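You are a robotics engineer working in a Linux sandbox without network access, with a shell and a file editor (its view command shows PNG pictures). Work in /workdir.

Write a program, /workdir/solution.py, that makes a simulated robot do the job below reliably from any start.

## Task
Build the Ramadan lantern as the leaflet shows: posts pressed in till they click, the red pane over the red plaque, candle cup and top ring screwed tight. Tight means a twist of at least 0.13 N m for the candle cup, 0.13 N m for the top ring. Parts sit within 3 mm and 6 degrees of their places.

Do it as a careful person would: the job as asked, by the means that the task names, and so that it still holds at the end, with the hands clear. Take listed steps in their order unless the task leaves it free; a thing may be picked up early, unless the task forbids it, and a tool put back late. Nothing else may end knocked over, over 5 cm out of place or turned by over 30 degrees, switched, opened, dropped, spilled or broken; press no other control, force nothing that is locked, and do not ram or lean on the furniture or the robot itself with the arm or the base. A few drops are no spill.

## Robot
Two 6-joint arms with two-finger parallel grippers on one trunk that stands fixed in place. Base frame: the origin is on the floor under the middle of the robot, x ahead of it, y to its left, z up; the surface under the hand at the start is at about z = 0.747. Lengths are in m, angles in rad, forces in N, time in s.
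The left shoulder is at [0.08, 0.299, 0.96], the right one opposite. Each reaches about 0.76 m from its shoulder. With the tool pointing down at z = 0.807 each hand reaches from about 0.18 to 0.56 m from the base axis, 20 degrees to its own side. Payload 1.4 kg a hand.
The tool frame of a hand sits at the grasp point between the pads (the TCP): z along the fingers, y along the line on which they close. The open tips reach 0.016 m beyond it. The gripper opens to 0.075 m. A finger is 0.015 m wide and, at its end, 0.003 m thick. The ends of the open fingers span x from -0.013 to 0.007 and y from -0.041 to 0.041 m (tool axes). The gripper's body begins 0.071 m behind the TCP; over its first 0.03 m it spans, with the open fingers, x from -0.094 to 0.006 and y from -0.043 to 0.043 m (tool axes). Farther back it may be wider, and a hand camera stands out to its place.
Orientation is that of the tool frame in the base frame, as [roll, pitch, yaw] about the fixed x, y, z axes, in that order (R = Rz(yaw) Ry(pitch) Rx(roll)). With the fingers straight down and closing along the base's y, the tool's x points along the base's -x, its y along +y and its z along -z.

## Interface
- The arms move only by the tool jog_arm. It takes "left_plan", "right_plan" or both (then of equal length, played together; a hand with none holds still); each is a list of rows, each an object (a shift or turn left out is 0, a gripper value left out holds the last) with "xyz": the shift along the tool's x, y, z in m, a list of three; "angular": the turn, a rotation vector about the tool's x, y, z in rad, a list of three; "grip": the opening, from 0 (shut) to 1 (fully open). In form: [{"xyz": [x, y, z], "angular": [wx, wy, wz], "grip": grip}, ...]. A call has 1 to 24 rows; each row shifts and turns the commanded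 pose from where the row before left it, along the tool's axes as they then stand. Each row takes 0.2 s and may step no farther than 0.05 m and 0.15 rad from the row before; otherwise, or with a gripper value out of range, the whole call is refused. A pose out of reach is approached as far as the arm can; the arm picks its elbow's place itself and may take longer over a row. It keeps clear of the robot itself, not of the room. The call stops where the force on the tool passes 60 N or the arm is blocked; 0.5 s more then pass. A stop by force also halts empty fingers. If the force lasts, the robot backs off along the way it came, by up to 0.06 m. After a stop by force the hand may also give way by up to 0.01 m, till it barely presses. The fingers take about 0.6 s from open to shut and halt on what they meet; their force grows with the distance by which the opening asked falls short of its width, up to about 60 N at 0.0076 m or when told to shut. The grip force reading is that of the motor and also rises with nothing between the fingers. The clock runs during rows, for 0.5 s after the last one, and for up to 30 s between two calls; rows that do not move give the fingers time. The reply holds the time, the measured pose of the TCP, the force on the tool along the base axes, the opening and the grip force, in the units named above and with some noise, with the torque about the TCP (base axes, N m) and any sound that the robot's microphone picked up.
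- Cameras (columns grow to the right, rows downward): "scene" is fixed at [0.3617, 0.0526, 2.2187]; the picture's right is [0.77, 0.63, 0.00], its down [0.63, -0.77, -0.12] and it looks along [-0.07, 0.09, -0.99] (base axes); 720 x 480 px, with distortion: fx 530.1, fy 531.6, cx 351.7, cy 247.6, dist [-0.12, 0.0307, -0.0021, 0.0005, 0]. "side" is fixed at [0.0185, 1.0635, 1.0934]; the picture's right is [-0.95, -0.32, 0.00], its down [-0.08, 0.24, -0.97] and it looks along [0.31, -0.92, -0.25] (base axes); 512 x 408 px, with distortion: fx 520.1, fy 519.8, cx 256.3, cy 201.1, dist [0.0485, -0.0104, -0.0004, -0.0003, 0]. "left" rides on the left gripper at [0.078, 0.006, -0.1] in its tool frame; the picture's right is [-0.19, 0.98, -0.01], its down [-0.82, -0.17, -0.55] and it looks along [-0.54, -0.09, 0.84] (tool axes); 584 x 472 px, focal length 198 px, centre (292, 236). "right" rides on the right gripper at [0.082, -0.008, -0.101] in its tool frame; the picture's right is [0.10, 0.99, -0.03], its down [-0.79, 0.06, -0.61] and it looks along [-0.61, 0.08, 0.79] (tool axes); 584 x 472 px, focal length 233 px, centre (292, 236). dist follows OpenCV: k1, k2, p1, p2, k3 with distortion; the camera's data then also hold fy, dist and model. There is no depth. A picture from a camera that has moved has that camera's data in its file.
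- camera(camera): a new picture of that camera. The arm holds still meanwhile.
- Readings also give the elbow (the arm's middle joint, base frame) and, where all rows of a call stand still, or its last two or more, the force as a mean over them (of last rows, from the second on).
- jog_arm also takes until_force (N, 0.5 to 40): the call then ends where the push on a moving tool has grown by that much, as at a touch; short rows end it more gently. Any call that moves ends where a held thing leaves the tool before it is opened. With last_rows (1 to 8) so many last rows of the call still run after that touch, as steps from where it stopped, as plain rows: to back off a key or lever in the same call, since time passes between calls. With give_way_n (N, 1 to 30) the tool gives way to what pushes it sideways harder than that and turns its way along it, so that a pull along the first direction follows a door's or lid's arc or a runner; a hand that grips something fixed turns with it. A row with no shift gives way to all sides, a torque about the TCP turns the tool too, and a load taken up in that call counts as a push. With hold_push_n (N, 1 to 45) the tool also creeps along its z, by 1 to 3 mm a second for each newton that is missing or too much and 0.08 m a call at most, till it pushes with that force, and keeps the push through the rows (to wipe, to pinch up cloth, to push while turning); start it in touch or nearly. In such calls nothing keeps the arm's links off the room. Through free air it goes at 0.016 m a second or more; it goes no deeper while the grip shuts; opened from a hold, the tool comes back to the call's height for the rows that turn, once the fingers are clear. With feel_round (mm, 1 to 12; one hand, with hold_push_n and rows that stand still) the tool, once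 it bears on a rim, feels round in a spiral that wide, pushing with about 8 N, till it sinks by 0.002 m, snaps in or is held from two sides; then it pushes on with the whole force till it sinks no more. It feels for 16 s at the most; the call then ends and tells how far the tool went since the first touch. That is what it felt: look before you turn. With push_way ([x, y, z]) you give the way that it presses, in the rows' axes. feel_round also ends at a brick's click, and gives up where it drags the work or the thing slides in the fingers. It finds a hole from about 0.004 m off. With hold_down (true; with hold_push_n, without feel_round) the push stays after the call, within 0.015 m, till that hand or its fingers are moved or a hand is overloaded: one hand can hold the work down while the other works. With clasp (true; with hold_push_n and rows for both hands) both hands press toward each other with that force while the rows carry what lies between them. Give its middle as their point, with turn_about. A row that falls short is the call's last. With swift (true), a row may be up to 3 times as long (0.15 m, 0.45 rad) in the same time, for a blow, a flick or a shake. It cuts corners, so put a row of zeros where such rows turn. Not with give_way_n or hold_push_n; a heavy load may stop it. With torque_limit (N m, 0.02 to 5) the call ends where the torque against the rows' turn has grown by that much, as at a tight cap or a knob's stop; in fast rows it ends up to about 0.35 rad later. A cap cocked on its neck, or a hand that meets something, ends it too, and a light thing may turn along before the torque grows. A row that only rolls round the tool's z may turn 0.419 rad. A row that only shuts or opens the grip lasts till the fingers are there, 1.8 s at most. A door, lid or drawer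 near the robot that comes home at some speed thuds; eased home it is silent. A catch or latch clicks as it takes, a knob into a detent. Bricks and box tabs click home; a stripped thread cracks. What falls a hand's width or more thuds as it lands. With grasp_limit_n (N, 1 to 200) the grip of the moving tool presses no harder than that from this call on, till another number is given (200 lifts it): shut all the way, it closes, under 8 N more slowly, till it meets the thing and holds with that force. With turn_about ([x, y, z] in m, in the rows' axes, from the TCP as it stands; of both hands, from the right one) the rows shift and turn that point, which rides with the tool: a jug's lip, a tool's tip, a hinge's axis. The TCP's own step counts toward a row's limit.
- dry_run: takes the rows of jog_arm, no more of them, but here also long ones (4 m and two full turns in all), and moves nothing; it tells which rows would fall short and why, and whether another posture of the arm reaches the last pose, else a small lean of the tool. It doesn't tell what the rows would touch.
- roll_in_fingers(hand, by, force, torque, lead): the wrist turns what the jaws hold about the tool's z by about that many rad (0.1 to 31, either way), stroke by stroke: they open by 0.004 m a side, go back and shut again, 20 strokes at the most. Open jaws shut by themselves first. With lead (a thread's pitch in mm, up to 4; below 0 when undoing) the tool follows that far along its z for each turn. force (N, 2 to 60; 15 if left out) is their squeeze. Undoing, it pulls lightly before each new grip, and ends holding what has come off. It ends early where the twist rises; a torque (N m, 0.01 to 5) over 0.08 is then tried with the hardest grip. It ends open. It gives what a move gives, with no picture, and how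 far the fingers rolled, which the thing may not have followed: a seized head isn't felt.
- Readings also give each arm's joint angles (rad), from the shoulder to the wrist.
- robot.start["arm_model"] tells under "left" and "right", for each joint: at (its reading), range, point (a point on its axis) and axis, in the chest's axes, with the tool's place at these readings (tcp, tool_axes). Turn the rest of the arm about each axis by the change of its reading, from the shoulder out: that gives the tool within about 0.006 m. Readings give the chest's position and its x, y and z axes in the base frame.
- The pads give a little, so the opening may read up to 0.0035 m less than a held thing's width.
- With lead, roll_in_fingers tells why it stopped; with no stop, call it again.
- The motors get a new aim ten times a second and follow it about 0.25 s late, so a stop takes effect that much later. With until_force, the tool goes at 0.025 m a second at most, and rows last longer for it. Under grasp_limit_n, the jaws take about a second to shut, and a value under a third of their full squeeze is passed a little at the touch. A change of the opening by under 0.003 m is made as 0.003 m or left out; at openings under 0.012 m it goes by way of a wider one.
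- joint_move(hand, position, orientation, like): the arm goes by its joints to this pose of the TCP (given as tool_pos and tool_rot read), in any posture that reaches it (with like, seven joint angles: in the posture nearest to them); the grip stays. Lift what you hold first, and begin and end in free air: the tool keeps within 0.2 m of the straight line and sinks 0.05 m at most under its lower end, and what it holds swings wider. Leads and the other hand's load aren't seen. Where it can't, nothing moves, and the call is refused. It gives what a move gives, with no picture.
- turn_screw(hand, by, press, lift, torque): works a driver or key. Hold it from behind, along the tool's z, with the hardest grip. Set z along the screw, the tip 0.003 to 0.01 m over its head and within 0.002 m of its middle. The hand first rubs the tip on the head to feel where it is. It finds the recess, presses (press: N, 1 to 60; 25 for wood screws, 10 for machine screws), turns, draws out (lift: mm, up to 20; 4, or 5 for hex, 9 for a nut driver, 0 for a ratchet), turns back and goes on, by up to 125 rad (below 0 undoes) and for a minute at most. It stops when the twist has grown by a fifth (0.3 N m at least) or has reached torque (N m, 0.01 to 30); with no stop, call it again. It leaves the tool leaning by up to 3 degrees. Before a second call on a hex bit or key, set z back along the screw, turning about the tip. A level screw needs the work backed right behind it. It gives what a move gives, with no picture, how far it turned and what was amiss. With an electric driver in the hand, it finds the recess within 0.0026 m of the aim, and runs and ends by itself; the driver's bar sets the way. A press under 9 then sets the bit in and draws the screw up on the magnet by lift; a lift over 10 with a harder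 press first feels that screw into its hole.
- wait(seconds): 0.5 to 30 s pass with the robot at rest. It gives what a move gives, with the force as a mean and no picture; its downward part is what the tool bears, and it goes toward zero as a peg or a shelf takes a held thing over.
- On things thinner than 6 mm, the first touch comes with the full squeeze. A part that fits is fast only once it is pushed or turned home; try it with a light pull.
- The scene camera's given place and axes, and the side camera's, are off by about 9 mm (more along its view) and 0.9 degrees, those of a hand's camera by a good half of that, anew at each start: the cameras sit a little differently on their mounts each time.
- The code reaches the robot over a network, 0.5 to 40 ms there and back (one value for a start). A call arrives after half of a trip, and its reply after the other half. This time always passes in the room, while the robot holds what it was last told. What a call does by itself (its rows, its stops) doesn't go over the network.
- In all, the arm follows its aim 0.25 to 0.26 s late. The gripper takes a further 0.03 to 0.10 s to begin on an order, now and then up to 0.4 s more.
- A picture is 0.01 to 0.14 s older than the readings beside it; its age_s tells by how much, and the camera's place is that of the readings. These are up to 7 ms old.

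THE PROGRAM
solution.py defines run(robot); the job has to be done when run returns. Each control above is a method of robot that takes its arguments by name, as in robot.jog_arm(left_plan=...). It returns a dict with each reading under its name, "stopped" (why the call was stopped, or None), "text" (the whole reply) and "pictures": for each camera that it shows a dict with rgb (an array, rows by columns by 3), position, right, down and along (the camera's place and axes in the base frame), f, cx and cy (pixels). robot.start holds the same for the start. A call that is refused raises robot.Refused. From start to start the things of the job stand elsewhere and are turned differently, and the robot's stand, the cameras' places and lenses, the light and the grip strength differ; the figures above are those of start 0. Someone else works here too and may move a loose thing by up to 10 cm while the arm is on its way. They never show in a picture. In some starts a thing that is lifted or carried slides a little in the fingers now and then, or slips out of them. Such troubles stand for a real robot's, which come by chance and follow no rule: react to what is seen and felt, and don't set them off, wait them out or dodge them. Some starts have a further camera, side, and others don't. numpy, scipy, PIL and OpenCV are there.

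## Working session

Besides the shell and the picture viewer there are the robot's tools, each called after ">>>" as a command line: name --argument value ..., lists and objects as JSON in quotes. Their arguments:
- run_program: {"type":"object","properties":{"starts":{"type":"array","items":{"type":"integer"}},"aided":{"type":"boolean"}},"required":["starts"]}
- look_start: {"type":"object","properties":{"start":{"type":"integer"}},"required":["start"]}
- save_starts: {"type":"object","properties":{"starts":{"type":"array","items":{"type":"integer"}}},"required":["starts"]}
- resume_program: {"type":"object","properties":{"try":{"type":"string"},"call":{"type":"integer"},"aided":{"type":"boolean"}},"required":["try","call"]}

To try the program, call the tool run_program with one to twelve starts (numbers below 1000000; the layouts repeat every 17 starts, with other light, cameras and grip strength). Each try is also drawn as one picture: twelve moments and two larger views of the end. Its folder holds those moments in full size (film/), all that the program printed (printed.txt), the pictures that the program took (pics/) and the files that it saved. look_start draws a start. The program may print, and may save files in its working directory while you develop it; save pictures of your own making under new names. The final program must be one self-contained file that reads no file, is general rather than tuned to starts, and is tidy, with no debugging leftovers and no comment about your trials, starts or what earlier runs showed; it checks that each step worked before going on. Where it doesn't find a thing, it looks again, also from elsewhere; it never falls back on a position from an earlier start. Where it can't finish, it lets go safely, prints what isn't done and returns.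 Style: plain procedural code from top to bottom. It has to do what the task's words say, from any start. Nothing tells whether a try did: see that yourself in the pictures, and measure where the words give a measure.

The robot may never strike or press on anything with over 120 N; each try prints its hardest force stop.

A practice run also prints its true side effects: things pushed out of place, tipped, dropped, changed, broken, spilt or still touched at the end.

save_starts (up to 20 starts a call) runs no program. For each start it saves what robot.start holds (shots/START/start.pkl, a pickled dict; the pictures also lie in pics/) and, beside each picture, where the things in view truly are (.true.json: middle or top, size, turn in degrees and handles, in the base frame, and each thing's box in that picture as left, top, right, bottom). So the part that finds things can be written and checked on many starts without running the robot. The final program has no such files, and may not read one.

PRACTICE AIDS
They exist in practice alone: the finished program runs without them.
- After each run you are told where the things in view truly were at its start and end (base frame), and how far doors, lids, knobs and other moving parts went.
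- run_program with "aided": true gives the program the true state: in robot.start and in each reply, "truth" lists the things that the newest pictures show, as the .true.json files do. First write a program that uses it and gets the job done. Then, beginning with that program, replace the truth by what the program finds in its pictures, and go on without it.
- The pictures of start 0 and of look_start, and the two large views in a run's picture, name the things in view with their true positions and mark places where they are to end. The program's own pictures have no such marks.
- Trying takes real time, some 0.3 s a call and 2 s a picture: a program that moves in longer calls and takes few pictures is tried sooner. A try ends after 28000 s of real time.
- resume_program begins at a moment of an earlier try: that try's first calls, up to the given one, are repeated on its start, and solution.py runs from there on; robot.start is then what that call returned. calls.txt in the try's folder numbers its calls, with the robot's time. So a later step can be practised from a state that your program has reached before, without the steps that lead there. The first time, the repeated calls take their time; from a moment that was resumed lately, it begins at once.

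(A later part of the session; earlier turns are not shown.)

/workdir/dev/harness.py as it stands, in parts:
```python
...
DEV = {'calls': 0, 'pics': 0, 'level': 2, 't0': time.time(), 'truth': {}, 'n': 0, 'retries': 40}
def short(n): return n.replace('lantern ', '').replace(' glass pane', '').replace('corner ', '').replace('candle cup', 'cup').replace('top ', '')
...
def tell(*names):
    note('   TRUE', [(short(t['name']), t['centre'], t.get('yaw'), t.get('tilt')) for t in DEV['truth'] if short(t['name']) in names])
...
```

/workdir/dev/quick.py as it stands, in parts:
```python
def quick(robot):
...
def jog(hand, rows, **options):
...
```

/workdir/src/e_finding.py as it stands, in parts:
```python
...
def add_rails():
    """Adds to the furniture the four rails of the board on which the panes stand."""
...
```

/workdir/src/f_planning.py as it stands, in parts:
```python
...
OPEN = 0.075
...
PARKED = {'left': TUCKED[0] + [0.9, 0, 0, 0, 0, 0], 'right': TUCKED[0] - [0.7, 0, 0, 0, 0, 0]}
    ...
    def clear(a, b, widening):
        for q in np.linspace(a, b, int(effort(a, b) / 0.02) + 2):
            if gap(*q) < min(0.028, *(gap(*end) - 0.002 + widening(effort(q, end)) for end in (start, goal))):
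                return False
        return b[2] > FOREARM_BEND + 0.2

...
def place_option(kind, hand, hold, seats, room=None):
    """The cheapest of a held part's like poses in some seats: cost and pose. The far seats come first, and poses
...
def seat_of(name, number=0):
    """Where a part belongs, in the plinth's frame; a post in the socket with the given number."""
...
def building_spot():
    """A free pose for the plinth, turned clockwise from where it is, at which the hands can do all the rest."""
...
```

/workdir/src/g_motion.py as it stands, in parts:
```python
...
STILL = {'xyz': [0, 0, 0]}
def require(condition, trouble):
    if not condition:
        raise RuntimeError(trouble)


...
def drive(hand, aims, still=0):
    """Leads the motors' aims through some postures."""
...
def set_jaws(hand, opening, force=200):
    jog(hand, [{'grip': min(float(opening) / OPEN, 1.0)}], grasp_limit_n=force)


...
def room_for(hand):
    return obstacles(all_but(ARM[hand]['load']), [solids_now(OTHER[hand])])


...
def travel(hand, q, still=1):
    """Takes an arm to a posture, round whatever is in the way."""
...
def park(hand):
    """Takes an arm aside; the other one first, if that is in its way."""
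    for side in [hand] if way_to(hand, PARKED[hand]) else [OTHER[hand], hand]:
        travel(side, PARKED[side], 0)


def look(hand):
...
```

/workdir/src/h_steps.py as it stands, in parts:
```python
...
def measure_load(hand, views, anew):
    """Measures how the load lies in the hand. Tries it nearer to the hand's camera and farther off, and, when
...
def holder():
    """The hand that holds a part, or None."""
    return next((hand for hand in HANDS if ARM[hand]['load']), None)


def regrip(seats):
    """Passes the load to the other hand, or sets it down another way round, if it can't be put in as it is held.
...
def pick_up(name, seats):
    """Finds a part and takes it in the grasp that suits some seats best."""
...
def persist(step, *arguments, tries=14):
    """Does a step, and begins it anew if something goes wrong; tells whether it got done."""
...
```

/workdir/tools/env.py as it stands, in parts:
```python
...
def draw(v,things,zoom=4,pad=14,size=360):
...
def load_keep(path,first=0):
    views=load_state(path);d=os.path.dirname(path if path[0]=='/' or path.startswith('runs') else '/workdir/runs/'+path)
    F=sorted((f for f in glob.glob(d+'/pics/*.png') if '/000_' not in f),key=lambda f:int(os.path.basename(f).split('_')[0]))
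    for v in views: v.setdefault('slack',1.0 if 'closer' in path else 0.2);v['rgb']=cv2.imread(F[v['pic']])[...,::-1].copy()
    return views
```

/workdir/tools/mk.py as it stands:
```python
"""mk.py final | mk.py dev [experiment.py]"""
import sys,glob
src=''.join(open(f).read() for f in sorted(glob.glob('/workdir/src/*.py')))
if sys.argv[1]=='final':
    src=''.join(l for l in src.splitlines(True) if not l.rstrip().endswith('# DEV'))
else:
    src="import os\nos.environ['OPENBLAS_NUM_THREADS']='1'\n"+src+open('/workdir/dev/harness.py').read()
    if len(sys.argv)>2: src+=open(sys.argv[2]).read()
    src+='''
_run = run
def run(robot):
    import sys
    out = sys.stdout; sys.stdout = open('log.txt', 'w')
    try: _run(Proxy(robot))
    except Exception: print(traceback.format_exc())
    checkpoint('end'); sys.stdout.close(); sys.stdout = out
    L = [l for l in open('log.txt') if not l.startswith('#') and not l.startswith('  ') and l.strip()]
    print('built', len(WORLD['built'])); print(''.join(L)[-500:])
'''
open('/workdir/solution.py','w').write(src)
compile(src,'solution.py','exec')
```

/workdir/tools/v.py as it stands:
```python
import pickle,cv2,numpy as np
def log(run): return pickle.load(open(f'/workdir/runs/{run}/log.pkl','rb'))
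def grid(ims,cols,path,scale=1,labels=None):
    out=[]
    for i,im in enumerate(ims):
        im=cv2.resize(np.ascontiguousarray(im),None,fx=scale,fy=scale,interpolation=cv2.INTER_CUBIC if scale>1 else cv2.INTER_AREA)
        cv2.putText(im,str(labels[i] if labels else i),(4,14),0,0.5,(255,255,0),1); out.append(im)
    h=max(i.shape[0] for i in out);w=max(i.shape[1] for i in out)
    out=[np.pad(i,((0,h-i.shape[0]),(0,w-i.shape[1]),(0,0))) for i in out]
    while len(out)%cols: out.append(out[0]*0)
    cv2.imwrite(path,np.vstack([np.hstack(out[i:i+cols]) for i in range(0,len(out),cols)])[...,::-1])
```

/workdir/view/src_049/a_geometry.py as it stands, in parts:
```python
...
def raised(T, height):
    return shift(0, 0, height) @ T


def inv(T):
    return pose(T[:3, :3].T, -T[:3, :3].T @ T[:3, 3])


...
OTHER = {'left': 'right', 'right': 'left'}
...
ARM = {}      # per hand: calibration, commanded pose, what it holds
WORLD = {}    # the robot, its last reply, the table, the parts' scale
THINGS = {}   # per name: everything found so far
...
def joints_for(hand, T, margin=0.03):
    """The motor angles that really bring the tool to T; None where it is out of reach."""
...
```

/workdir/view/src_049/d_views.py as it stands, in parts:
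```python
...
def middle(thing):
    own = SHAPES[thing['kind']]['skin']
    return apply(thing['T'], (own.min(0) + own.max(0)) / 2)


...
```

View /workdir/view/a.png

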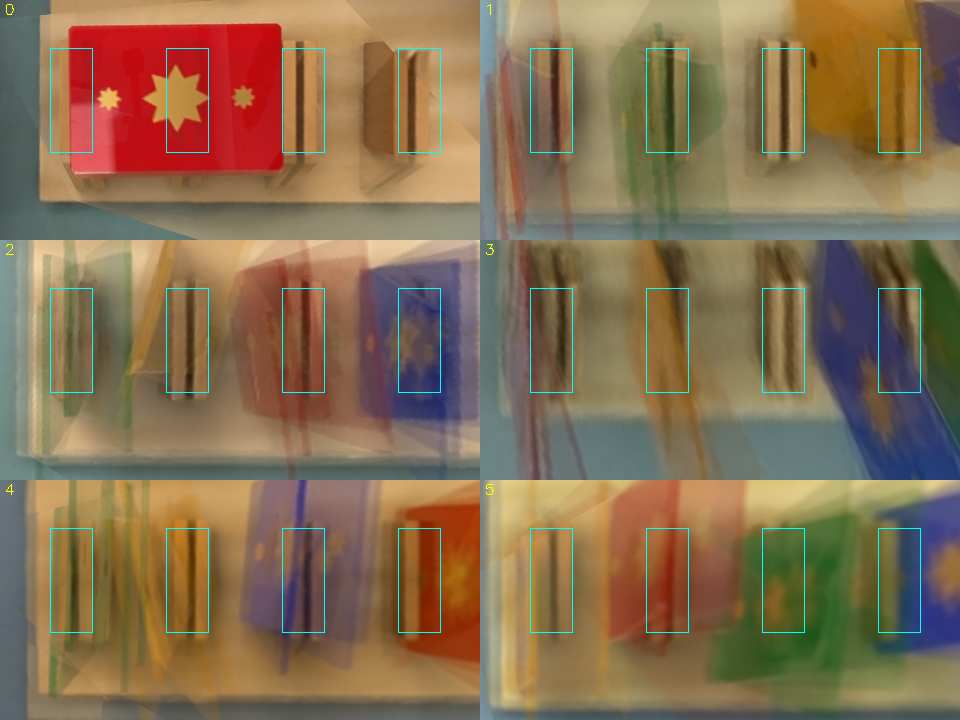

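```bash
cd /workdir && cp dev/quick.py dev/z16.py && cat >> dev/z16.py <<'EOF'


def run(robot):
    quick(robot); add_rails()
    spot, rng = building_spot(), np.random.default_rng(int(ARM['left']['f'] * 100) + 1)
    def carry(name, seats):
        for _ in range(4):
            if not holder():
                pick_up(name, seats)
            if not regrip(seats): break
        hand = holder(); thing = THINGS[name]; park(OTHER[hand])
        cost, T = place_option('pane', hand, thing['hold'], seats, room_for(hand))
        require(cost < np.inf, 'bad grip')
        travel(hand, joints_for(hand, raised(T @ inv(thing['hold']), 0.13)))
        if DEV['drop'] is not None:
            DEV['drop'] = 0; jog(hand, [STILL] * 3)
        measure_load(hand, [look(hand)], True)
    for name in WORLD['panes']:
        seats = [spot @ seat_of(name)]
        DEV['truth'] = robot.camera(camera='scene')['truth']; tell(name)
        up = any(short(t['name']) == name and t['tilt'] < 5 for t in DEV['truth'])
        DEV['drop'] = int(rng.uniform(8, 24)) if up else None
        if up:
            persist(carry, name, seats, tries=1); DEV['drop'] = None
            persist(leave, tries=2); DEV['truth'] = robot.camera(camera='scene')['truth']; tell(name)
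        ok = persist(carry, name, seats, tries=3)
        print('RESULT', name, ok)
        if holder():
            hand = holder(); ARM[hand]['load'] = None
            drive(hand, [PARKED[hand]]); drive(hand, [PARKED[hand] * [2.2, 1, 1, 1, 1, 1]]); set_jaws(hand, OPEN); drive(hand, [PARKED[hand]])
            THINGS.pop(name)
        elif name in THINGS: THINGS[name]['name'] = 'old'; THINGS['old' + name] = THINGS.pop(name)
        WORLD['missed'].clear(); persist(leave, tries=2)
EOF
python3 tools/mk.py dev dev/z16.py
```

```text
(no output)
```

>>> run_program --starts '[199,200,201,204]' --aided true

```text
start 199: the program ran to its end; ended at 1272 s after 487 calls; force stops 0; side effects: fn red broken; fn green broken; fn yellow broken; fn red was dropped, not set down; picture: runs/051_start199/film.png
truly, at the start (base frame, m): lantern plinth middle [0.53, -0.008, 0.773], turned -39.0 degrees; lantern candle middle [0.655, -0.314, 0.789], turned -14.0 degrees; red glass pane middle [0.41, -0.327, 0.822], turned 70.0 degrees; blue glass pane middle [0.539, -0.369, 0.822], turned 75.0 degrees; yellow glass pane middle [0.358, -0.337, 0.822], turned 75.0 degrees; green glass pane middle [0.461, -0.363, 0.822], turned 68.0 degrees; lantern roof middle [0.436, -0.159, 0.81], turned 80.0 degrees; candle cup middle [0.453, 0.26, 0.786], turned 133.0 degrees; corner post middle [0.347, 0.397, 0.829], turned 103.0 degrees; corner post middle [0.397, 0.304, 0.829], turned 96.0 degrees; corner post middle [0.437, 0.407, 0.83], turned -80.0 degrees; corner post middle [0.464, 0.318, 0.829], turned 84.0 degrees; top ring middle [0.564, 0.347, 0.778], turned -175.0 degrees; post board middle [0.492, 0.319, 0.771], turned -80.0 degrees; pane board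 middle [0.498, -0.299, 0.774], turned -105.0 degrees
truly, at the end (base frame, m): lantern plinth middle [0.53, -0.008, 0.773], turned -39.0 degrees; lantern candle middle [0.665, -0.321, 0.789], turned 15.0 degrees; red glass pane middle [-3.005, -8.172, -60.029], turned -70.0 degrees; blue glass pane middle [0.474, -0.772, 0.46], turned -179.0 degrees; yellow glass pane middle [-6.012, -8.295, -60.043], turned -69.0 degrees; green glass pane middle [-4.015, -8.193, -59.939], turned -69.0 degrees; lantern roof middle [0.397, -0.119, 0.808], turned 83.0 degrees; candle cup middle [0.453, 0.26, 0.786], turned 133.0 degrees; corner post middle [0.347, 0.397, 0.829], turned 103.0 degrees; corner post middle [0.397, 0.304, 0.829], turned 96.0 degrees; corner post middle [0.437, 0.407, 0.83], turned -80.0 degrees; corner post middle [0.464, 0.318, 0.829], turned 84.0 degrees; top ring middle [0.564, 0.347, 0.778], turned -175.0 degrees; small yellow t-shirt middle [0.48, 0.593, 0.796], its own corners (two of the hem, then the upper outer ends) [[0.561, 0.544, 0.765], [0.387, 0.515, 0.768], [0.413, 0.585, 0.764], [0.501, 0.597, 0.764]], the middle of its top edge [0.414, 0.607, 0.765], 18% lying open; washing tub middle [0.488, 0.583, 0.804], turned 3.0 degrees; pane board middle [0.487, -0.318, 0.774], turned -115.0 degrees
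built 1
Trouble: dropped on purpose.
RESULT yellow True
RESULT green True
Trouble: dropped on purpose.
Trouble: the blue is not to be seen.
Trouble: the blue is not to be seen.
Trouble: the blue is not to be seen.
RESULT blue False
Trouble: the right hand has met something.
RESULT red True

start 200: the program ran to its end; ended at 1818 s after 686 calls; force stops 0; side effects: fn red broken; fn green broken; fn green was dropped, not set down; picture: runs/051_start200/film.png
truly, at the start (base frame, m): lantern plinth middle [0.474, 0.08, 0.757], turned -75.0 degrees; lantern candle middle [0.555, -0.25, 0.784], turned 11.0 degrees; red glass pane middle [0.331, -0.392, 0.807], turned -76.0 degrees; yellow glass pane middle [0.473, -0.339, 0.807], turned 104.0 degrees; blue glass pane middle [0.535, -0.337, 0.807], turned 112.0 degrees; green glass pane middle [0.386, -0.38, 0.807], turned -78.0 degrees; lantern roof middle [0.385, -0.17, 0.795], turned 38.0 degrees; candle cup middle [0.532, 0.45, 0.77], turned -177.0 degrees; corner post middle [0.317, 0.446, 0.814], turned -89.0 degrees; corner post middle [0.344, 0.375, 0.813], turned 105.0 degrees; corner post middle [0.385, 0.447, 0.814], turned -89.0 degrees; corner post middle [0.406, 0.366, 0.813], turned 79.0 degrees; top ring middle [0.452, 0.34, 0.762], turned 104.0 degrees; pane board middle [0.451, -0.303, 0.758], turned -82.0 degrees; post board middle [0.425, 0.35, 0.754], turned -89.0 degrees
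truly, at the end (base frame, m): lantern plinth middle [0.474, 0.08, 0.757], turned -75.0 degrees; lantern candle middle [0.594, -0.174, 0.753], turned -81.0 degrees; red glass pane middle [-2.87, -8.164, -59.957], turned -99.0 degrees; yellow glass pane middle [0.068, -0.831, 0.479], turned -167.0 degrees; blue glass pane middle [0.568, -0.289, 0.753], turned 109.0 degrees; green glass pane middle [-3.867, -8.258, -60.06], turned 110.0 degrees; lantern roof middle [0.348, -0.2, 0.793], turned 48.0 degrees; candle cup middle [0.532, 0.45, 0.77], turned -177.0 degrees; corner post middle [0.317, 0.446, 0.814], turned -89.0 degrees; corner post middle [0.344, 0.375, 0.813], turned 105.0 degrees; corner post middle [0.385, 0.447, 0.814], turned -89.0 degrees; corner post middle [0.406, 0.366, 0.813], turned 79.0 degrees; top ring middle [0.452, 0.34, 0.762], turned 104.0 degrees; small yellow t-shirt middle [0.42, 0.633, 0.779], its own corners (two of the hem, then the upper outer ends) [[0.502, 0.586, 0.748], [0.329, 0.553, 0.752], [0.353, 0.623, 0.747], [0.441, 0.637, 0.747]], the middle of its top edge [0.354, 0.645, 0.748], 18% lying open; washing tub middle [0.428, 0.623, 0.785], turned 4.0 degrees; pane board middle [0.426, -0.345, 0.758], turned -79.0 degrees
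built 1
 right hand has met something.
Trouble: the right hand has met something.
Trouble: the right hand has met something.
RESULT blue False
Trouble: the green is not to be seen.
Trouble: the green is not to be seen.
RESULT green True
Trouble: the yellow has slid in the jaws.
Trouble: the yellow has slid in the jaws.
Trouble: the yellow has slid in the jaws.
RESULT yellow False
Trouble: the red is not to be seen.
Trouble: the red is not to be seen.
Trouble: the red is not to be seen.
RESULT red False

start 201: the program ran to its end; ended at 761 s after 325 calls; force stops 0; side effects: fn red broken; fn blue broken; fn blue was dropped, not set down; picture: runs/051_start201/film.png
truly, at the start (base frame, m): lantern plinth middle [0.44, 0.028, 0.756], turned 122.0 degrees; lantern candle middle [0.519, -0.173, 0.771], turned -142.0 degrees; red glass pane middle [0.406, -0.356, 0.804], turned 94.0 degrees; yellow glass pane middle [0.357, -0.333, 0.804], turned 69.0 degrees; green glass pane middle [0.321, -0.349, 0.804], turned 86.0 degrees; blue glass pane middle [0.462, -0.36, 0.804], turned 87.0 degrees; lantern roof middle [0.314, -0.202, 0.791], turned 13.0 degrees; candle cup middle [0.423, 0.25, 0.768], turned 33.0 degrees; corner post middle [0.332, 0.422, 0.811], turned -92.0 degrees; corner post middle [0.33, 0.356, 0.811], turned -92.0 degrees; corner post middle [0.398, 0.42, 0.811], turned -92.0 degrees; corner post middle [0.396, 0.354, 0.811], turned -92.0 degrees; top ring middle [0.521, 0.444, 0.755], turned 16.0 degrees; pane board middle [0.431, -0.3, 0.757], turned -94.0 degrees; post board middle [0.433, 0.325, 0.753], turned -92.0 degrees
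truly, at the end (base frame, m): lantern plinth middle [0.44, 0.028, 0.756], turned 122.0 degrees; lantern candle middle [0.519, -0.173, 0.771], turned -142.0 degrees; red glass pane middle [-3.476, -7.956, -60.059], turned -69.0 degrees; yellow glass pane middle [0.006, -0.9, 0.443], turned 174.0 degrees; green glass pane middle [0.254, -0.333, 0.749], turned 88.0 degrees; blue glass pane middle [-5.476, -7.963, -60.059], turned -69.0 degrees; lantern roof middle [0.315, -0.189, 0.791], turned 11.0 degrees; candle cup middle [0.423, 0.25, 0.768], turned 33.0 degrees; corner post middle [0.332, 0.422, 0.811], turned -92.0 degrees; corner post middle [0.33, 0.356, 0.811], turned -92.0 degrees; corner post middle [0.398, 0.42, 0.811], turned -92.0 degrees; corner post middle [0.396, 0.354, 0.811], turned -92.0 degrees; top ring middle [0.521, 0.444, 0.755], turned 16.0 degrees; small yellow t-shirt middle [0.436, 0.602, 0.778], its own corners (two of the hem, then the upper outer ends) [[0.515, 0.549, 0.747], [0.339, 0.528, 0.751], [0.368, 0.597, 0.747], [0.457, 0.605, 0.747]], the middle of its top edge [0.371, 0.619, 0.747], 18% lying open; washing tub middle [0.443, 0.592, 0.785], turned 0.0 degrees; post board middle [0.433, 0.325, 0.753], turned -92.0 degrees
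built 1
Trouble: dropped on purpose.
Trouble: the right hand has met something.
Trouble: the right hand has met something.
Trouble: the right hand has met something.
RESULT green False
Trouble: dropped on purpose.
RESULT blue True
Trouble: dropped on purpose.
RESULT yellow True
Trouble: dropped on purpose.
Trouble: out of reach.
Trouble: the red has slid in the jaws.
RESULT red True

start 204: the program ran to its end; ended at 1411 s after 525 calls; force stops 0; side effects: fn red on the floor; fn green on the floor; fn blue broken; fn blue was dropped, not set down; picture: runs/051_start204/film.png
truly, at the start (base frame, m): lantern plinth middle [0.357, 0.129, 0.761], turned 100.0 degrees; lantern candle middle [0.394, -0.147, 0.788], turned -9.0 degrees; red glass pane middle [0.232, -0.193, 0.809], turned -107.0 degrees; blue glass pane middle [0.422, -0.215, 0.809], turned 86.0 degrees; yellow glass pane middle [0.331, -0.239, 0.809], turned 83.0 degrees; green glass pane middle [0.309, -0.222, 0.809], turned -100.0 degrees; lantern roof middle [0.287, -0.075, 0.8], turned 28.0 degrees; candle cup middle [0.265, 0.347, 0.773], turned -63.0 degrees; corner post middle [0.239, 0.555, 0.816], turned -89.0 degrees; corner post middle [0.242, 0.469, 0.815], turned -99.0 degrees; corner post middle [0.292, 0.574, 0.815], turned 98.0 degrees; corner post middle [0.328, 0.484, 0.815], turned 78.0 degrees; top ring middle [0.401, 0.588, 0.76], turned 20.0 degrees; post board middle [0.345, 0.463, 0.758], turned -89.0 degrees; pane board middle [0.355, -0.173, 0.762], turned -97.0 degrees; lantern leaflet middle [0.604, 0.169, 0.88], turned -89.0 degrees
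truly, at the end (base frame, m): lantern plinth middle [0.357, 0.128, 0.761], turned 100.0 degrees; lantern candle middle [0.45, -0.157, 0.769], turned -100.0 degrees; red glass pane middle [0.008, -0.341, -0.002], turned -145.0 degrees; blue glass pane middle [-5.167, -8.098, -60.054], turned -65.0 degrees; yellow glass pane middle [0.325, -0.511, 0.435], turned 85.0 degrees; green glass pane middle [0.179, 0.232, 0.023], turned -82.0 degrees; lantern roof middle [0.282, -0.076, 0.8], turned 29.0 degrees; candle cup middle [0.265, 0.347, 0.773], turned -63.0 degrees; corner post middle [0.239, 0.555, 0.816], turned -89.0 degrees; corner post middle [0.242, 0.469, 0.815], turned -99.0 degrees; corner post middle [0.292, 0.574, 0.815], turned 98.0 degrees; corner post middle [0.328, 0.484, 0.815], turned 78.0 degrees; top ring middle [0.401, 0.588, 0.76], turned 20.0 degrees; post board middle [0.345, 0.463, 0.758], turned -89.0 degrees; small yellow t-shirt middle [0.327, 0.738, 0.784], its own corners (two of the hem, then the upper outer ends) [[0.408, 0.69, 0.753], [0.234, 0.661, 0.756], [0.26, 0.731, 0.752], [0.348, 0.742, 0.752]], the middle of its top edge [0.261, 0.752, 0.753], 18% lying open; washing tub middle [0.335, 0.729, 0.789], turned 3.0 degrees
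built 1
Trouble: dropped on purpose.
Trouble: no hand can take the yellow.
Trouble: the yellow isn't in the jaws.
Trouble: no hand can take the yellow.
RESULT yellow False
Trouble: dropped on purpose.
Trouble: the green is no longer there.
RESULT green True
Trouble: no free way for the left arm.
RESULT blue True
Trouble: dropped on purpose.
Trouble: the red is not to be seen.
Trouble: the red has slid in the jaws.
RESULT red True
```

```bash
cd /workdir && for s in 201 199; do echo "=== $s"; grep -v "lantern\|   try\|== trouble\|gone" runs/051_start$s/log.txt | cut -c1-150; done
```

```text
=== 201
#0 /workdir/runs/044_start201/state_survey.pkl 0.0
#2 spot 3.384 [0.26 0.3  0.16 0.19 0.15 0.14 0.13]
#3    TRUE [('green', [0.321, -0.349, 0.804], 86.0, 0)]
#9 closer green 1.087 [-0.87  2.58  0.83] [ 0.14 -0.24  0.68]
#9 option 0.643 right 35.0 [ 0.  0. 87.]
#12 pregrasp 1.041 0.3 [-0.2  -0.91 -0.56]
#16 gripped 0.003 F [ 0.04 -0.26  0.31] M [0.01, 0.02, -0.01] w 0.002
Trouble: dropped on purpose.
#21    TRUE [('green', [0.26, -0.344, 0.75], 86.0, 97)]
#29 closer green 0.444 [-22.32   2.34  -4.18] [0.67 1.43 3.44]
#49 closer green 1.066 [-97.18   5.69 -12.48] [-22.73   3.28 178.48]
#49 block 1 0.827 [-1.58  1.59 -0.1 ]
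#49 option 6.987 right 80.058 [-31.25  -0.    69.65]
#52 pregrasp 1.136 0.3 [-3.05  0.96  1.29]
#53      home [ 4.25 -6.38  3.34] [6.7, -16.2, 19.6]
Trouble: the right hand has met something.
#60 closer green 1.051 [ 2.43 -0.66 -2.9 ] [-0.93 -0.54 -0.72]
#60 block 1 0.782 [-2.79  0.7  -1.55]
#60 option 7.543 right 72.826 [-31.25   0.    65.79]
#63 pregrasp 1.066 0.3 [-0.27  1.27  1.48]
#64      home [-0.   -3.78  4.35] [-0.6, -16.1, 13.6]
Trouble: the right hand has met something.
#73 closer green 1.12 [ 0.03  0.03 -2.65] [0.16 0.03 0.14]
#73 block 1 0.731 [-1.08  1.9  -0.31]
#73 option 8.77 right 74.121 [-31.25   0.    79.45]
#77 pregrasp 0.943 0.3 [-3.45  1.1   1.76]
#78      home [ 6.73  7.71 14.62] [0.1, -3.3, 10.9]
#79      home [ 5.79  7.66 13.58] [3.1, -4.8, 13.8]
Trouble: the right hand has met something.
RESULT green False
#83    TRUE [('blue', [0.458, -0.353, 0.804], 85.0, 0)]
#90 closer blue 1.077 [-2.87  7.65  0.47] [ 0.01  0.07 -2.05]
#96 closer yellow 1.157 [-4.79  9.88  1.46] [ 0.09 -0.32 -3.72]
#96 option 0.4 right 15.0 [ 0.  0. 87.]
#99 pregrasp 1.132 0.3 [-0.7  -0.87  0.81]
#106 gripped 0.003 F [-0.75  0.34  0.77] M [0.08, -0.02, -0.02] w 0.002
Trouble: dropped on purpose.
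#111    TRUE [('blue', [0.5, -0.357, 0.769], 84.0, 107)]
#118 closer blue 0.459 [ 6.19 -0.84  8.12] [  0.64   0.13 -10.28]
#137 closer blue 1.174 [ 1.6  -0.78  0.24] [-0.25  0.7  -0.02]
#137 option 4.68 right 69.131 [ 0.    2.99 45.2 ]
#140 pregrasp 1.066 0.3 [-0.41  1.26 -0.66]
#147 gripped 0.07 F [-1.19  0.44  1.4 ] M [-0.04, -0.14, 0.01] w 0.069
#149 handover right [ 0.    0.   81.67] [-0.45  0.   -0.89]
#156    held 1 0.957 [ 0.04 -0.66 -0.89] [-0.02 -0.24  0.05]
#163 gripped 0.003 F [0.95 0.06 0.26] M [-0.12, 0.0, -0.07] w 0.002
#169    held 1 0.981 [-3.62 -0.59  0.12] [-0.16  2.09 -0.43]
RESULT blue True
#172    >> {'heard': 'crash'}
#174    TRUE [('yellow', [0.355, -0.323, 0.804], 68.0, 0)]
#180 closer yellow 1.106 [-0.12 -1.25 -0.43] [-0.07  0.01  0.3 ]
#180 option 0.429 right 15.0 [ 0.  0. 87.]
#184 pregrasp 1.097 0.3 [-1.23 -1.33  0.12]
#191 gripped 0.003 F [ 0.21 -0.01  1.19] M [0.02, 0.0, 0.01] w 0.002
#193    >> {'heard': 'thud'}
Trouble: dropped on purpose.
#196    TRUE [('yellow', [0.353, -0.324, 0.804], 68.0, 0)]
#203 closer yellow 1.113 [-0.45  1.5   9.52] [ 0.2  -0.38 -0.3 ]
#203 option 0.429 right 15.0 [ 0.  0. 87.]
#206 pregrasp 1.117 0.3 [-0.13 -0.74 -1.02]
#213 gripped 0.003 F [-0.1   0.15  1.14] M [0.01, 0.01, 0.0] w 0.002
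#217    held 1 0.966 [0.74 0.15 2.01] [ 0.05 -1.79 -0.08]
RESULT yellow True
#220    >> {'heard': 'thud'}
#222    TRUE [('red', [0.402, -0.347, 0.804], 92.0, 0)]
#228 closer red 1.093 [ 0.86 -1.07  0.02] [-0.35 -0.33 -0.04]
#228 option 0.496 right 25.0 [ 0.  0. 87.]
#232 pregrasp 1.002 0.3 [-0.39 -1.72 -0.56]
#239 gripped 0.003 F [-0.3   0.21  0.39] M [-0.03, 0.03, 0.04] w 0.002
#242    >> {'heard': 'thud'}
Trouble: dropped on purpose.
#245    TRUE [('red', [0.416, -0.254, 0.754], 148.0, 90)]
#252 closer red 0.496 [-1.71 17.24 -2.47] [  0.37   2.28 -26.81]
#273 closer red 1.161 [-0.2  -1.47 -0.07] [ 0.09  0.54 -0.32]
#273 option 6.534 right 95.038 [ 0.    3.18 73.56]
#276 pregrasp 1.031 0.3 [ 0.29 -0.03 -0.34]
#281 gripped 0.07 F [ 0.92  0.31 11.75] M [0.19, 0.36, 0.04] w 0.069
#283 handover right [ 0.    0.   81.67] [-0.45  0.   -0.89]
#291    held 1 0.986 [-0.01 -0.22 -0.12] [-0.15 -0.2   0.32]
#294    >> {'left hand out of reach, approached as far as the arm can': "row 13 (row 13: the arm would meet the robot's body; short by 0.005 m and 0.0
Trouble: out of reach.
#294 handover right [ 0.    0.   81.67] [-0.45  0.   -0.89]
#305    held 1 0.941 [ 0.02 -1.47 -0.44] [-0.08 -0.24  0.01]
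#314 gripped 0.003 F [-0.71 -0.46  0.89] M [0.0, -0.21, -0.22] w 0.002
#319    held 1 0.821 [-14.19   0.12 -13.96] [0.03 2.5  0.04]
Trouble: the red has slid in the jaws.
#321    held 1 0.861 [ 0.08  0.17 -0.6 ] [ 0.06 -0.19 -0.08]
RESULT red True
#324    >> {'heard': 'crash'}
#325 == end: sim 761s real 920s cpu 229s pics 91
=== 199
#0 /workdir/runs/044_start199/state_survey.pkl 0.0
#2 spot 4.822 [0.2  0.34 0.17 0.33 0.21 0.15 0.12]
#3    TRUE [('yellow', [0.358, -0.337, 0.822], 75.0, 0)]
#9 closer yellow 1.067 [ 0.58 -0.55 -2.03] [-0.08  0.09 -0.07]
#9 option 0.573 right 45.0 [ 0.  0. 87.]
#12 pregrasp 0.999 0.3 [-1.78 -1.1   1.75]
#20 gripped 0.003 F [-1.35  0.32  2.03] M [-0.08, -0.02, 0.03] w 0.002
Trouble: dropped on purpose.
#25    TRUE [('yellow', [0.31, -0.33, 0.767], 73.0, 83)]
#32 closer yellow 0.263 [ 1.96 12.03  8.34] [-2.58 -0.68  7.97]
#51 closer yellow 1.079 [-96.53  30.94 -12.71] [-22.51   6.98 178.44]
#51 block 1 0.789 [ 1.33 -0.08 -1.49]
#57 closer red 0.585 [-6.48  7.08  4.44] [-1.56  2.6  -3.89]
#76 closer red 1.056 [ 0.66  0.73 -0.29] [-0.19  0.07  0.12]
#76 option 4.661 right 86.626 [-0.    3.12 63.11]
#79 pregrasp 1.125 0.3 [-0.75 -0.51 -0.75]
#84 gripped 0.071 F [ 0.09 -0.2   1.78] M [0.01, 0.01, 0.0] w 0.07
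#86 handover right [ 0.    0.   83.38] [-0.45  0.   -0.89]
#94    held 1 0.869 [-0.   -2.02  1.94] [-0.24  0.03 -0.19]
#102 gripped 0.003 F [-0.11 -0.16  0.31] M [0.02, 0.12, 0.03] w 0.002
#107    held 1 0.87 [ 2.44 -0.34 -1.59] [-0.03  1.78 -0.47]
RESULT yellow True
#110    >> {'heard': 'crash'}
#112    TRUE [('green', [0.485, -0.373, 0.794], 75.0, 79)]
#118 closer green 0.503 [ 36.23  -4.49 -21.12] [-0.74 -0.45 34.79]
#139 closer green 0.998 [0.48 1.63 0.82] [0.04 0.39 0.07]
#139 block 1 0.823 [ 0.4   0.59 -1.91]
#147 closer roof 0.388 [-21.42  22.12  -7.84] [  5.34  -8.85 -54.5 ]
#165 closer roof 0.845 [ 1.19  0.82 -0.11] [-0.56  0.27 -0.42]
#165 option 4.896 right 99.722 [-31.25   0.    43.96]
#168 pregrasp 0.821 0.3 [-4.88 -2.04  0.56]
#174 shut [ 2.48 -0.   -1.09] F [-0.69 -2.31  1.06] M [0.24, -0.34, 0.37] w 0.004
#175 gripped 0.003 F [ 0.   0.4 -1.2] M [-0.14, 0.01, 0.06] w 0.002
#177 handover right [ 0.    0.   83.38] [-0.45  0.   -0.89]
#186    held 1 0.934 [2.77 0.35 4.97] [0.05 2.04 0.14]
#197 gripped 0.003 F [0.28 0.87 2.67] M [-0.02, 0.22, -0.03] w 0.002
#204    held 1 0.841 [-9.14 -0.57 -2.17] [-0.31 -0.94  0.22]
RESULT green True
#207    >> {'heard': 'crash'}
#209    TRUE [('blue', [0.538, -0.403, 0.822], 74.0, 0)]
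#216 closer blue 0.983 [ -2.67 -32.53  -2.16] [ 0.18  1.19 -0.49]
#222 closer red 1.141 [-87.67  42.85 -13.04] [   2.58  -26.28 -162.88]
#222 option 0.986 right 38.876 [-3.99  0.   87.6 ]
#225 pregrasp 1.08 0.3 [-0.68  1.13  0.19]
#231 gripped 0.003 F [-3.91  1.81  0.22] M [0.03, 0.11, 0.25] w 0.002
#233    >> {'heard': 'thud'}
Trouble: dropped on purpose.
#236    TRUE [('blue', [0.474, -0.772, 0.46], -179.0, 90)]
#243 closer blue 0.217 [14.85  9.81  7.21] [-1.34 -3.16  1.91]
Trouble: the blue is not to be seen.
#356 closer blue 0.321 [ 8.08 -8.72 13.94] [-0.25  0.43 -6.4 ]
Trouble: the blue is not to be seen.
Trouble: the blue is not to be seen.
RESULT blue False
#425    TRUE [('red', [0.465, -0.288, 0.772], 79.0, 90)]
#431 closer red 1.042 [116.28   1.86  -9.89] [  2.97  26.18 168.48]
#431 option 5.574 right 85.594 [ 0.    3.12 58.64]
#434 pregrasp 0.958 0.3 [ 0.23 -1.69 -0.53]
#438      home [-1.22 -1.25 12.51] [1.1, 3.0, 26.0]
Trouble: the right hand has met something.
#446 closer red 1.021 [0.06 1.24 0.74] [ 0.03 -0.16  0.32]
#446 option 6.489 right 57.72 [ 0.    2.65 51.6 ]
#449 pregrasp 1.062 0.3 [-0.03  0.81 -1.09]
#458      home [ 4.67 -0.37  2.54] [3.1, 0.1, 4.4]
#461 gripped 0.071 F [ 2.02  0.19 11.86] M [-0.41, 0.05, 0.04] w 0.07
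#463 handover right [ 3.04  0.   83.83] [-0.92 -0.   -0.38]
#471    held 1 0.858 [ 0.08 -1.32  7.1 ] [-2.44  0.01 -0.43]
#478 gripped 0.003 F [-0.16  0.28  0.92] M [-0.07, 0.14, -0.04] w 0.002
#483    held 1 0.773 [-6.91 -0.24 -7.15] [-0.09  2.69  0.03]
RESULT red True
#486    >> {'heard': 'crash'}
#487 == end: sim 1272s real 1416s cpu 394s pics 171
```

```bash
cd /workdir && cp view/final_049.py solution.py && grep -c "DEV" solution.py; for s in 200 204; do echo "=== $s"; grep -v "lantern\|   try\|== trouble\|gone\|block\|pregrasp" runs/051_start$s/log.txt | cut -c1-120; done
```

```text
0
=== 200
#0 /workdir/runs/044_start200/state_survey.pkl 0.0
#2 spot 3.726 [0.22 0.22 0.28 0.16 0.18 0.14 0.13]
#3    TRUE [('blue', [0.535, -0.337, 0.807], 112.0, 0)]
#9 closer blue 1.136 [0.4  0.74 0.35] [0.39 0.32 0.19]
#9 option 0.517 right 35.0 [ 0.  0. 87.]
#20 gripped 0.003 F [2.81 0.78 0.95] M [0.06, -0.05, -0.01] w 0.002
#23    >> {'heard': 'thud'}
Trouble: dropped on purpose.
#26    TRUE [('blue', [0.594, -0.256, 0.753], 107.0, 100)]
#33 closer blue 0.304 [  4.99   6.32 -13.4 ] [ -0.88   1.21 -29.95]
#51 closer blue 1.125 [-99.23 -31.21  17.49] [ 29.51   3.41 177.42]
#57 closer candle 0.204 [ 31.09  -2.37 -15.65] [-1.25  0.41 -8.77]
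#75 closer candle 0.943 [-54.81  -2.9   16.36] [ -40.82   -6.96 -174.75]
#75 option 6.636 right 126.066 [21.71 -0.    6.  ]
#81      home [ 9.2  -2.05 13.88] [0.2, 3.2, 9.8]
#82      home [ 9.56 -1.93 10.57] [1.2, 0.3, 11.1]
#83      home [ 9.04 -1.58 10.1 ] [3.0, 1.1, 12.9]
#84      home [ 7.53 -1.45  8.83] [4.1, -0.2, 14.8]
Trouble: the right hand has met something.
#95 closer blue 0.927 [-30.81  12.22   2.7 ] [-1.52  0.56  3.66]
#102 closer candle 0.982 [ 51.56  23.04 -14.13] [ -18.83  -23.68 -175.9 ]
#102 option 10.593 right 111.477 [31.25 -0.   15.32]
#106      home [ 4.26 -1.14  8.01] [-4.7, 0.5, 8.2]
#107      home [ 4.27 -1.32  7.2 ] [-2.2, 4.1, 10.2]
#108      home [ 4.   -2.32  6.65] [-4.0, 0.6, 12.4]
#109      home [ 3.9  -2.83  6.37] [0.9, 2.7, 12.2]
#110      home [ 3.59 -2.72  5.93] [-0.2, 2.2, 12.7]
#111      home [ 3.44 -2.54  5.86] [2.8, 3.5, 12.5]
#113      home [-3.63 -2.69  6.66] [-4.8, 4.8, 20.1]
Trouble: the right hand has met something.
#122 closer blue 1.05 [  3.11 -16.2    0.74] [ 1.18 -0.77 -0.69]
#122 option 11.068 right 124.64 [ 6.81 -0.    6.  ]
#127      home [11.28  1.71  7.58] [-1.0, 2.5, 8.5]
#128      home [10.    1.37  6.67] [2.3, 5.0, 8.5]
#129      home [ 4.76 -1.32  6.05] [3.2, 3.1, 8.3]
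#130      home [ 4.39 -1.11  5.16] [0.9, 1.5, 12.2]
#131      home [ 4.11 -1.2   4.88] [1.2, 2.4, 12.9]
#133      home [-2.87 -8.35  5.13] [-6.1, 4.3, 20.5]
Trouble: the right hand has met something.
RESULT blue False
#137    TRUE [('green', [0.388, -0.418, 0.775], -77.0, 90)]
#144 closer green 0.485 [ 15.49 -25.04 -18.85] [-1.02 -0.87 -1.31]
Trouble: the green is not to be seen.
Trouble: the green is not to be seen.
#285 closer green 0.376 [-36.36  54.35 -35.3 ] [ 34.5  -26.95  22.88]
#317 closer green 0.997 [-5.98 -2.34  1.05] [0.97 0.97 0.22]
#323 closer red 0.327 [ 9.71 -4.8   7.46] [-0.01 -1.65 -0.86]
#343 closer red 1.069 [1.43 3.1  1.01] [-0.    0.15  0.28]
#349 closer yellow 0.287 [-23.98  20.96  -3.22] [ 0.28  1.43 -8.17]
#367 closer yellow 1.101 [2.   0.84 1.01] [0.15 0.72 0.17]
#367 option 4.83 right 78.195 [-0.    3.01 60.2 ]
#375 gripped 0.073 F [-1.74 -0.2   1.22] M [0.02, -0.08, 0.03] w 0.072
#376    >> {'heard': 'crash, thud'}
#377 handover right [ 0.   -0.   84.88] [-0.45  0.   -0.89]
#384    held 1 0.832 [-0.09 -2.09 -2.27] [-0.43  0.   -0.02]
#392 gripped 0.003 F [-0.15  1.36  0.12] M [-0.06, 0.04, 0.09] w 0.002
#398    held 1 0.979 [-1.76 -0.19 -1.92] [ 0.05  2.02 -0.17]
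RESULT green True
#401    >> {'heard': 'crash'}
#403    TRUE [('yellow', [0.548, -0.351, 0.759], 88.0, 100)]
#409 closer yellow 1.109 [ 0.35  0.11 -0.5 ] [ 0.32 -0.15 -0.31]
#415 closer roof 0.592 [-35.7  -19.88  -8.04] [-17.62  15.86   3.62]
#433 closer roof 0.998 [ 0.75 -1.38  1.25] [-0.12 -0.07 -0.41]
#433 option 5.239 right 46.15 [-26.49   0.   102.  ]
#442      home [ 1.27 -0.19  1.44] [-4.7, 0.2, 6.6]
#444      home [1.08 0.31 1.44] [-5.6, -0.2, 7.6]
#445      home [1.65 0.81 1.11] [-5.1, 0.4, 8.5]
#448 shut [-0.36 -0.   -0.62] F [-2.    0.42  4.88] M [0.0, -0.06, 0.06] w 0.005
#449 gripped 0.003 F [ 0.5  0.2 -2.5] M [-0.02, -0.11, 0.01] w 0.002
#453    held 1 0.485 [10.74  0.18 16.82] [ 0.08 -7.36 -0.03]
Trouble: the yellow has slid in the jaws.
#455    held 1 0.513 [-1.03  0.16 26.8 ] [ 0.02 -9.12 -0.02]
Trouble: the yellow has slid in the jaws.
#455    returns 5
#455 handover right [24.05  0.   60.49] [-0.98  0.   -0.18]
#462    held 1 0.606 [ -7.35  -0.4  -18.44] [-0.1  13.94 -0.55]
Trouble: the yellow has slid in the jaws.
RESULT yellow False
#465    >> {'heard': 'thud, thud'}
#468    TRUE [('red', [-2.87, -8.164, -59.957], -99.0, 17)]
#474 closer red 0.359 [ 6.55 10.56  1.53] [-4.44  0.15  1.52]
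#520 closer red 0.728 [ 40.18 -16.33  38.74] [ -0.33 -30.02 -20.27]
Trouble: the red is not to be seen.
#578 closer red 0.567 [ 16.89 -28.55 -37.19] [ 16.3  -27.8   -3.64]
#611 closer red 0.366 [  2.74  -1.9  100.98] [-0.31 -0.09 -9.54]
Trouble: the red is not to be seen.
#617 closer red 0.289 [-19.99  -7.69  19.95] [ 2.27  4.09 24.05]
Trouble: the red is not to be seen.
RESULT red False
#686 == end: sim 1818s real 2114s cpu 612s pics 275
=== 204
#0 /workdir/runs/044_start204/state_survey.pkl 0.0
#2 spot 4.067 [0.23 0.18 0.3  0.2  0.19 0.17 0.12]
#3    TRUE [('yellow', [0.331, -0.239, 0.809], 83.0, 0)]
#9 closer yellow 0.954 [ 0.7   0.44 -1.47] [ 0.    0.02 -0.03]
#9 option 1.233 right 50.067 [-25.14   0.    89.  ]
#16 gripped 0.003 F [-1.22  1.6   0.84] M [0.0, 0.01, -0.02] w 0.002
#19    >> {'heard': 'thud, thud'}
Trouble: dropped on purpose.
#22    TRUE [('yellow', [0.325, -0.511, 0.435], 85.0, 90)]
#30 closer yellow 0.208 [  2.96   4.27 -10.93] [ 0.25 -1.96 -5.88]
#75 closer yellow 1.118 [-1.44 23.76 -8.69] [ -3.13  -5.15 -15.75]
Trouble: no hand can take the yellow.
#81 closer yellow 1.039 [-7.66  0.16  7.65] [-7.11 -0.77 -0.19]
#81 option 10.823 left 90.195 [ 0.    3.18 65.06]
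#89      home [ 0.88 -0.73  1.13] [5.6, 2.9, 6.6]
#90      home [ 0.41 -0.8   0.8 ] [2.3, 2.8, 10.3]
#91      home [ 0.43 -0.57  0.49] [1.5, 3.8, 10.7]
#93 gripped 0.07 F [ 2.27  7.01 24.71] M [0.17, 0.1, -0.02] w 0.061
Trouble: the yellow isn't in the jaws.
#101 closer yellow 0.667 [ 7.17  2.72 -4.46] [ -6.13 -12.83  -2.21]
#121 closer yellow 0.998 [-66.13  66.48 -28.76] [ 13.95   0.35 -91.37]
Trouble: no hand can take the yellow.
RESULT yellow False
#124    TRUE [('green', [0.309, -0.222, 0.809], -100.0, 0)]
#130 closer green 0.925 [-1.3   0.93  2.24] [ 0.26 -0.17  0.18]
#130 option 0.428 right 25.0 [ 0.  0. 87.]
#143 gripped 0.003 F [0.22 0.62 1.66] M [0.0, 0.05, 0.01] w 0.002
#146    >> {'heard': 'thud'}
Trouble: dropped on purpose.
#149    TRUE [('green', [0.343, -0.157, 0.769], 134.0, 90)]
#157 closer green 0.236 [-16.2   13.16   1.73] [ -1.81  -0.32 -31.16]
#175 closer green 1.005 [ 2.15 -0.77 -0.7 ] [ 0.62  1.1  -0.52]
#181 closer blue 0.288 [-2.01 -3.14  0.89] [ 0.72  1.21 -0.83]
#202 closer blue 1.057 [1.4  0.73 0.67] [ 0.12  0.89 -0.28]
#208 closer candle 0.265 [ 0.59 -2.05  2.11] [-0.65  0.91  5.94]
#226 closer candle 1.035 [ 53.8  -12.02   1.95] [   1.6    -1.38 -179.92]
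#226 option 5.05 left 135.325 [16.33 -0.    6.  ]
Trouble: the green is no longer there.
#241 closer green 0.925 [-86.09 -71.37  -7.7 ] [-14.29  18.73 176.39]
#241 option 6.181 right 107.239 [ 0.    3.04 60.56]
#249 gripped 0.07 F [-3.18 -0.94 16.3 ] M [-0.15, -0.14, -0.01] w 0.069
#251 handover right [-0.    0.   81.99] [-0.45  0.   -0.89]
#260    held 1 0.97 [-0.49 -0.89 -0.92] [-0.58  0.25  0.24]
#269 gripped 0.003 F [-1.59  2.57 -0.15] M [0.06, -0.02, 0.03] w 0.002
#275    held 1 0.926 [-1.41  0.49 -0.33] [0.2  0.11 0.19]
RESULT green True
#278    >> {'heard': 'thud, thud'}
#280    TRUE [('blue', [0.503, -0.236, 0.756], 85.0, 98)]
#286 closer blue 1.039 [ 0.5  -2.87  0.35] [-0.11  0.09 -0.45]
#286 option 4.556 right 78.374 [ 0.    3.12 48.05]
#293      home [-0.35  0.19 -0.37] [9.0, 0.5, -2.0]
#295 gripped 0.07 F [-1.76 -0.24  0.77] M [0.01, 0.0, 0.04] w 0.069
#297 handover right [-0.    0.   81.99] [-0.45  0.   -0.89]
#306    held 1 1.035 [ 0.01  0.14 -1.84] [-0.23 -0.13  0.03]
Trouble: no free way for the left arm.
#307 handover right [-0.    0.   81.99] [-0.45  0.   -0.89]
#317    held 1 0.958 [0.1  1.39 2.01] [ 0.12 -0.03 -0.2 ]
#328 gripped 0.003 F [ 0.34 -0.08 -0.05] M [0.17, 0.12, 0.12] w 0.002
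#334    held 1 0.899 [0.1  0.6  1.23] [0.28 0.32 0.04]
RESULT blue True
#337    >> {'heard': 'crash'}
#339    TRUE [('red', [0.228, -0.196, 0.809], -107.0, 0)]
#345 closer red 0.998 [ 1.24 -4.06 -0.26] [-0.06  0.05 -2.2 ]
#351 closer roof 0.859 [-5.84 -2.85  2.25] [1.01 0.22 1.5 ]
#351 option 0.472 left 25.0 [ 0.  0. 87.]
#363 gripped 0.003 F [-0.15 -0.21  0.53] M [0.0, -0.01, 0.0] w 0.002
Trouble: dropped on purpose.
#369    TRUE [('red', [0.183, -0.3, 0.775], 0.0, 90)]
#375 closer red 0.29 [-9.23 -0.75 13.85] [-0.88 -1.61 10.05]
#419 closer red 0.561 [ 0.36 -8.3   3.55] [ 27.21   3.94 176.36]
#439 closer red 0.505 [0.56 5.71 3.43] [-27.6    3.2   -0.77]
Trouble: the red is not to be seen.
#498 closer red 0.897 [ -1.77   4.02 -13.51] [-10.63  -1.94   1.86]
#498 option 10.762 right 52.681 [ -7.15   0.   102.  ]
#507      home [ 1.7   0.32 -2.18] [2.0, -1.6, -1.7]
#512 shut [-8.1  -0.    2.71] F [ 2.07 -0.58  3.6 ] M [0.17, 0.01, -0.19] w 0.004
#513 gripped 0.003 F [ 5.1 -3.7 -4.7] M [-0.32, -0.21, -0.37] w 0.003
#518    held 1 0.791 [-36.86  -0.54   2.31] [-0.21 24.06  0.49]
Trouble: the red has slid in the jaws.
#520    held 1 0.708 [ 2.29  0.24 -1.25] [ 0.1  -1.41 -0.08]
RESULT red True
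#523    >> {'heard': 'thud, thud'}
#524    >> {'heard': 'thud'}
#525 == end: sim 1411s real 1913s cpu 510s pics 181
```

```bash
cd /workdir && cat > tools/w25.py <<'EOF'
exec(open('/workdir/tools/env.py').read())
ims=[]
for f,n in (('051_start204/keep_0075_closeryellow','yellow'),('051_start201/keep_0049_closergreen','green'),('051_start200/keep_0051_closerblue','blue')):
    views=load_keep(f+'.pkl'); th=THINGS[n]; print(middle(th),WORLD['table'])
    ims+=[draw(v,[th],pad=70,size=300) for v in views[:3]]
grid(ims,3,'view/a.png')
EOF
python3 tools/w25.py
```

```text
[0.33 0.14 0.74] 0.7423950534189583
[ 0.24 -0.34  0.75] 0.7426619142025032
[ 0.59 -0.26  0.75] 0.7354285678547088
```

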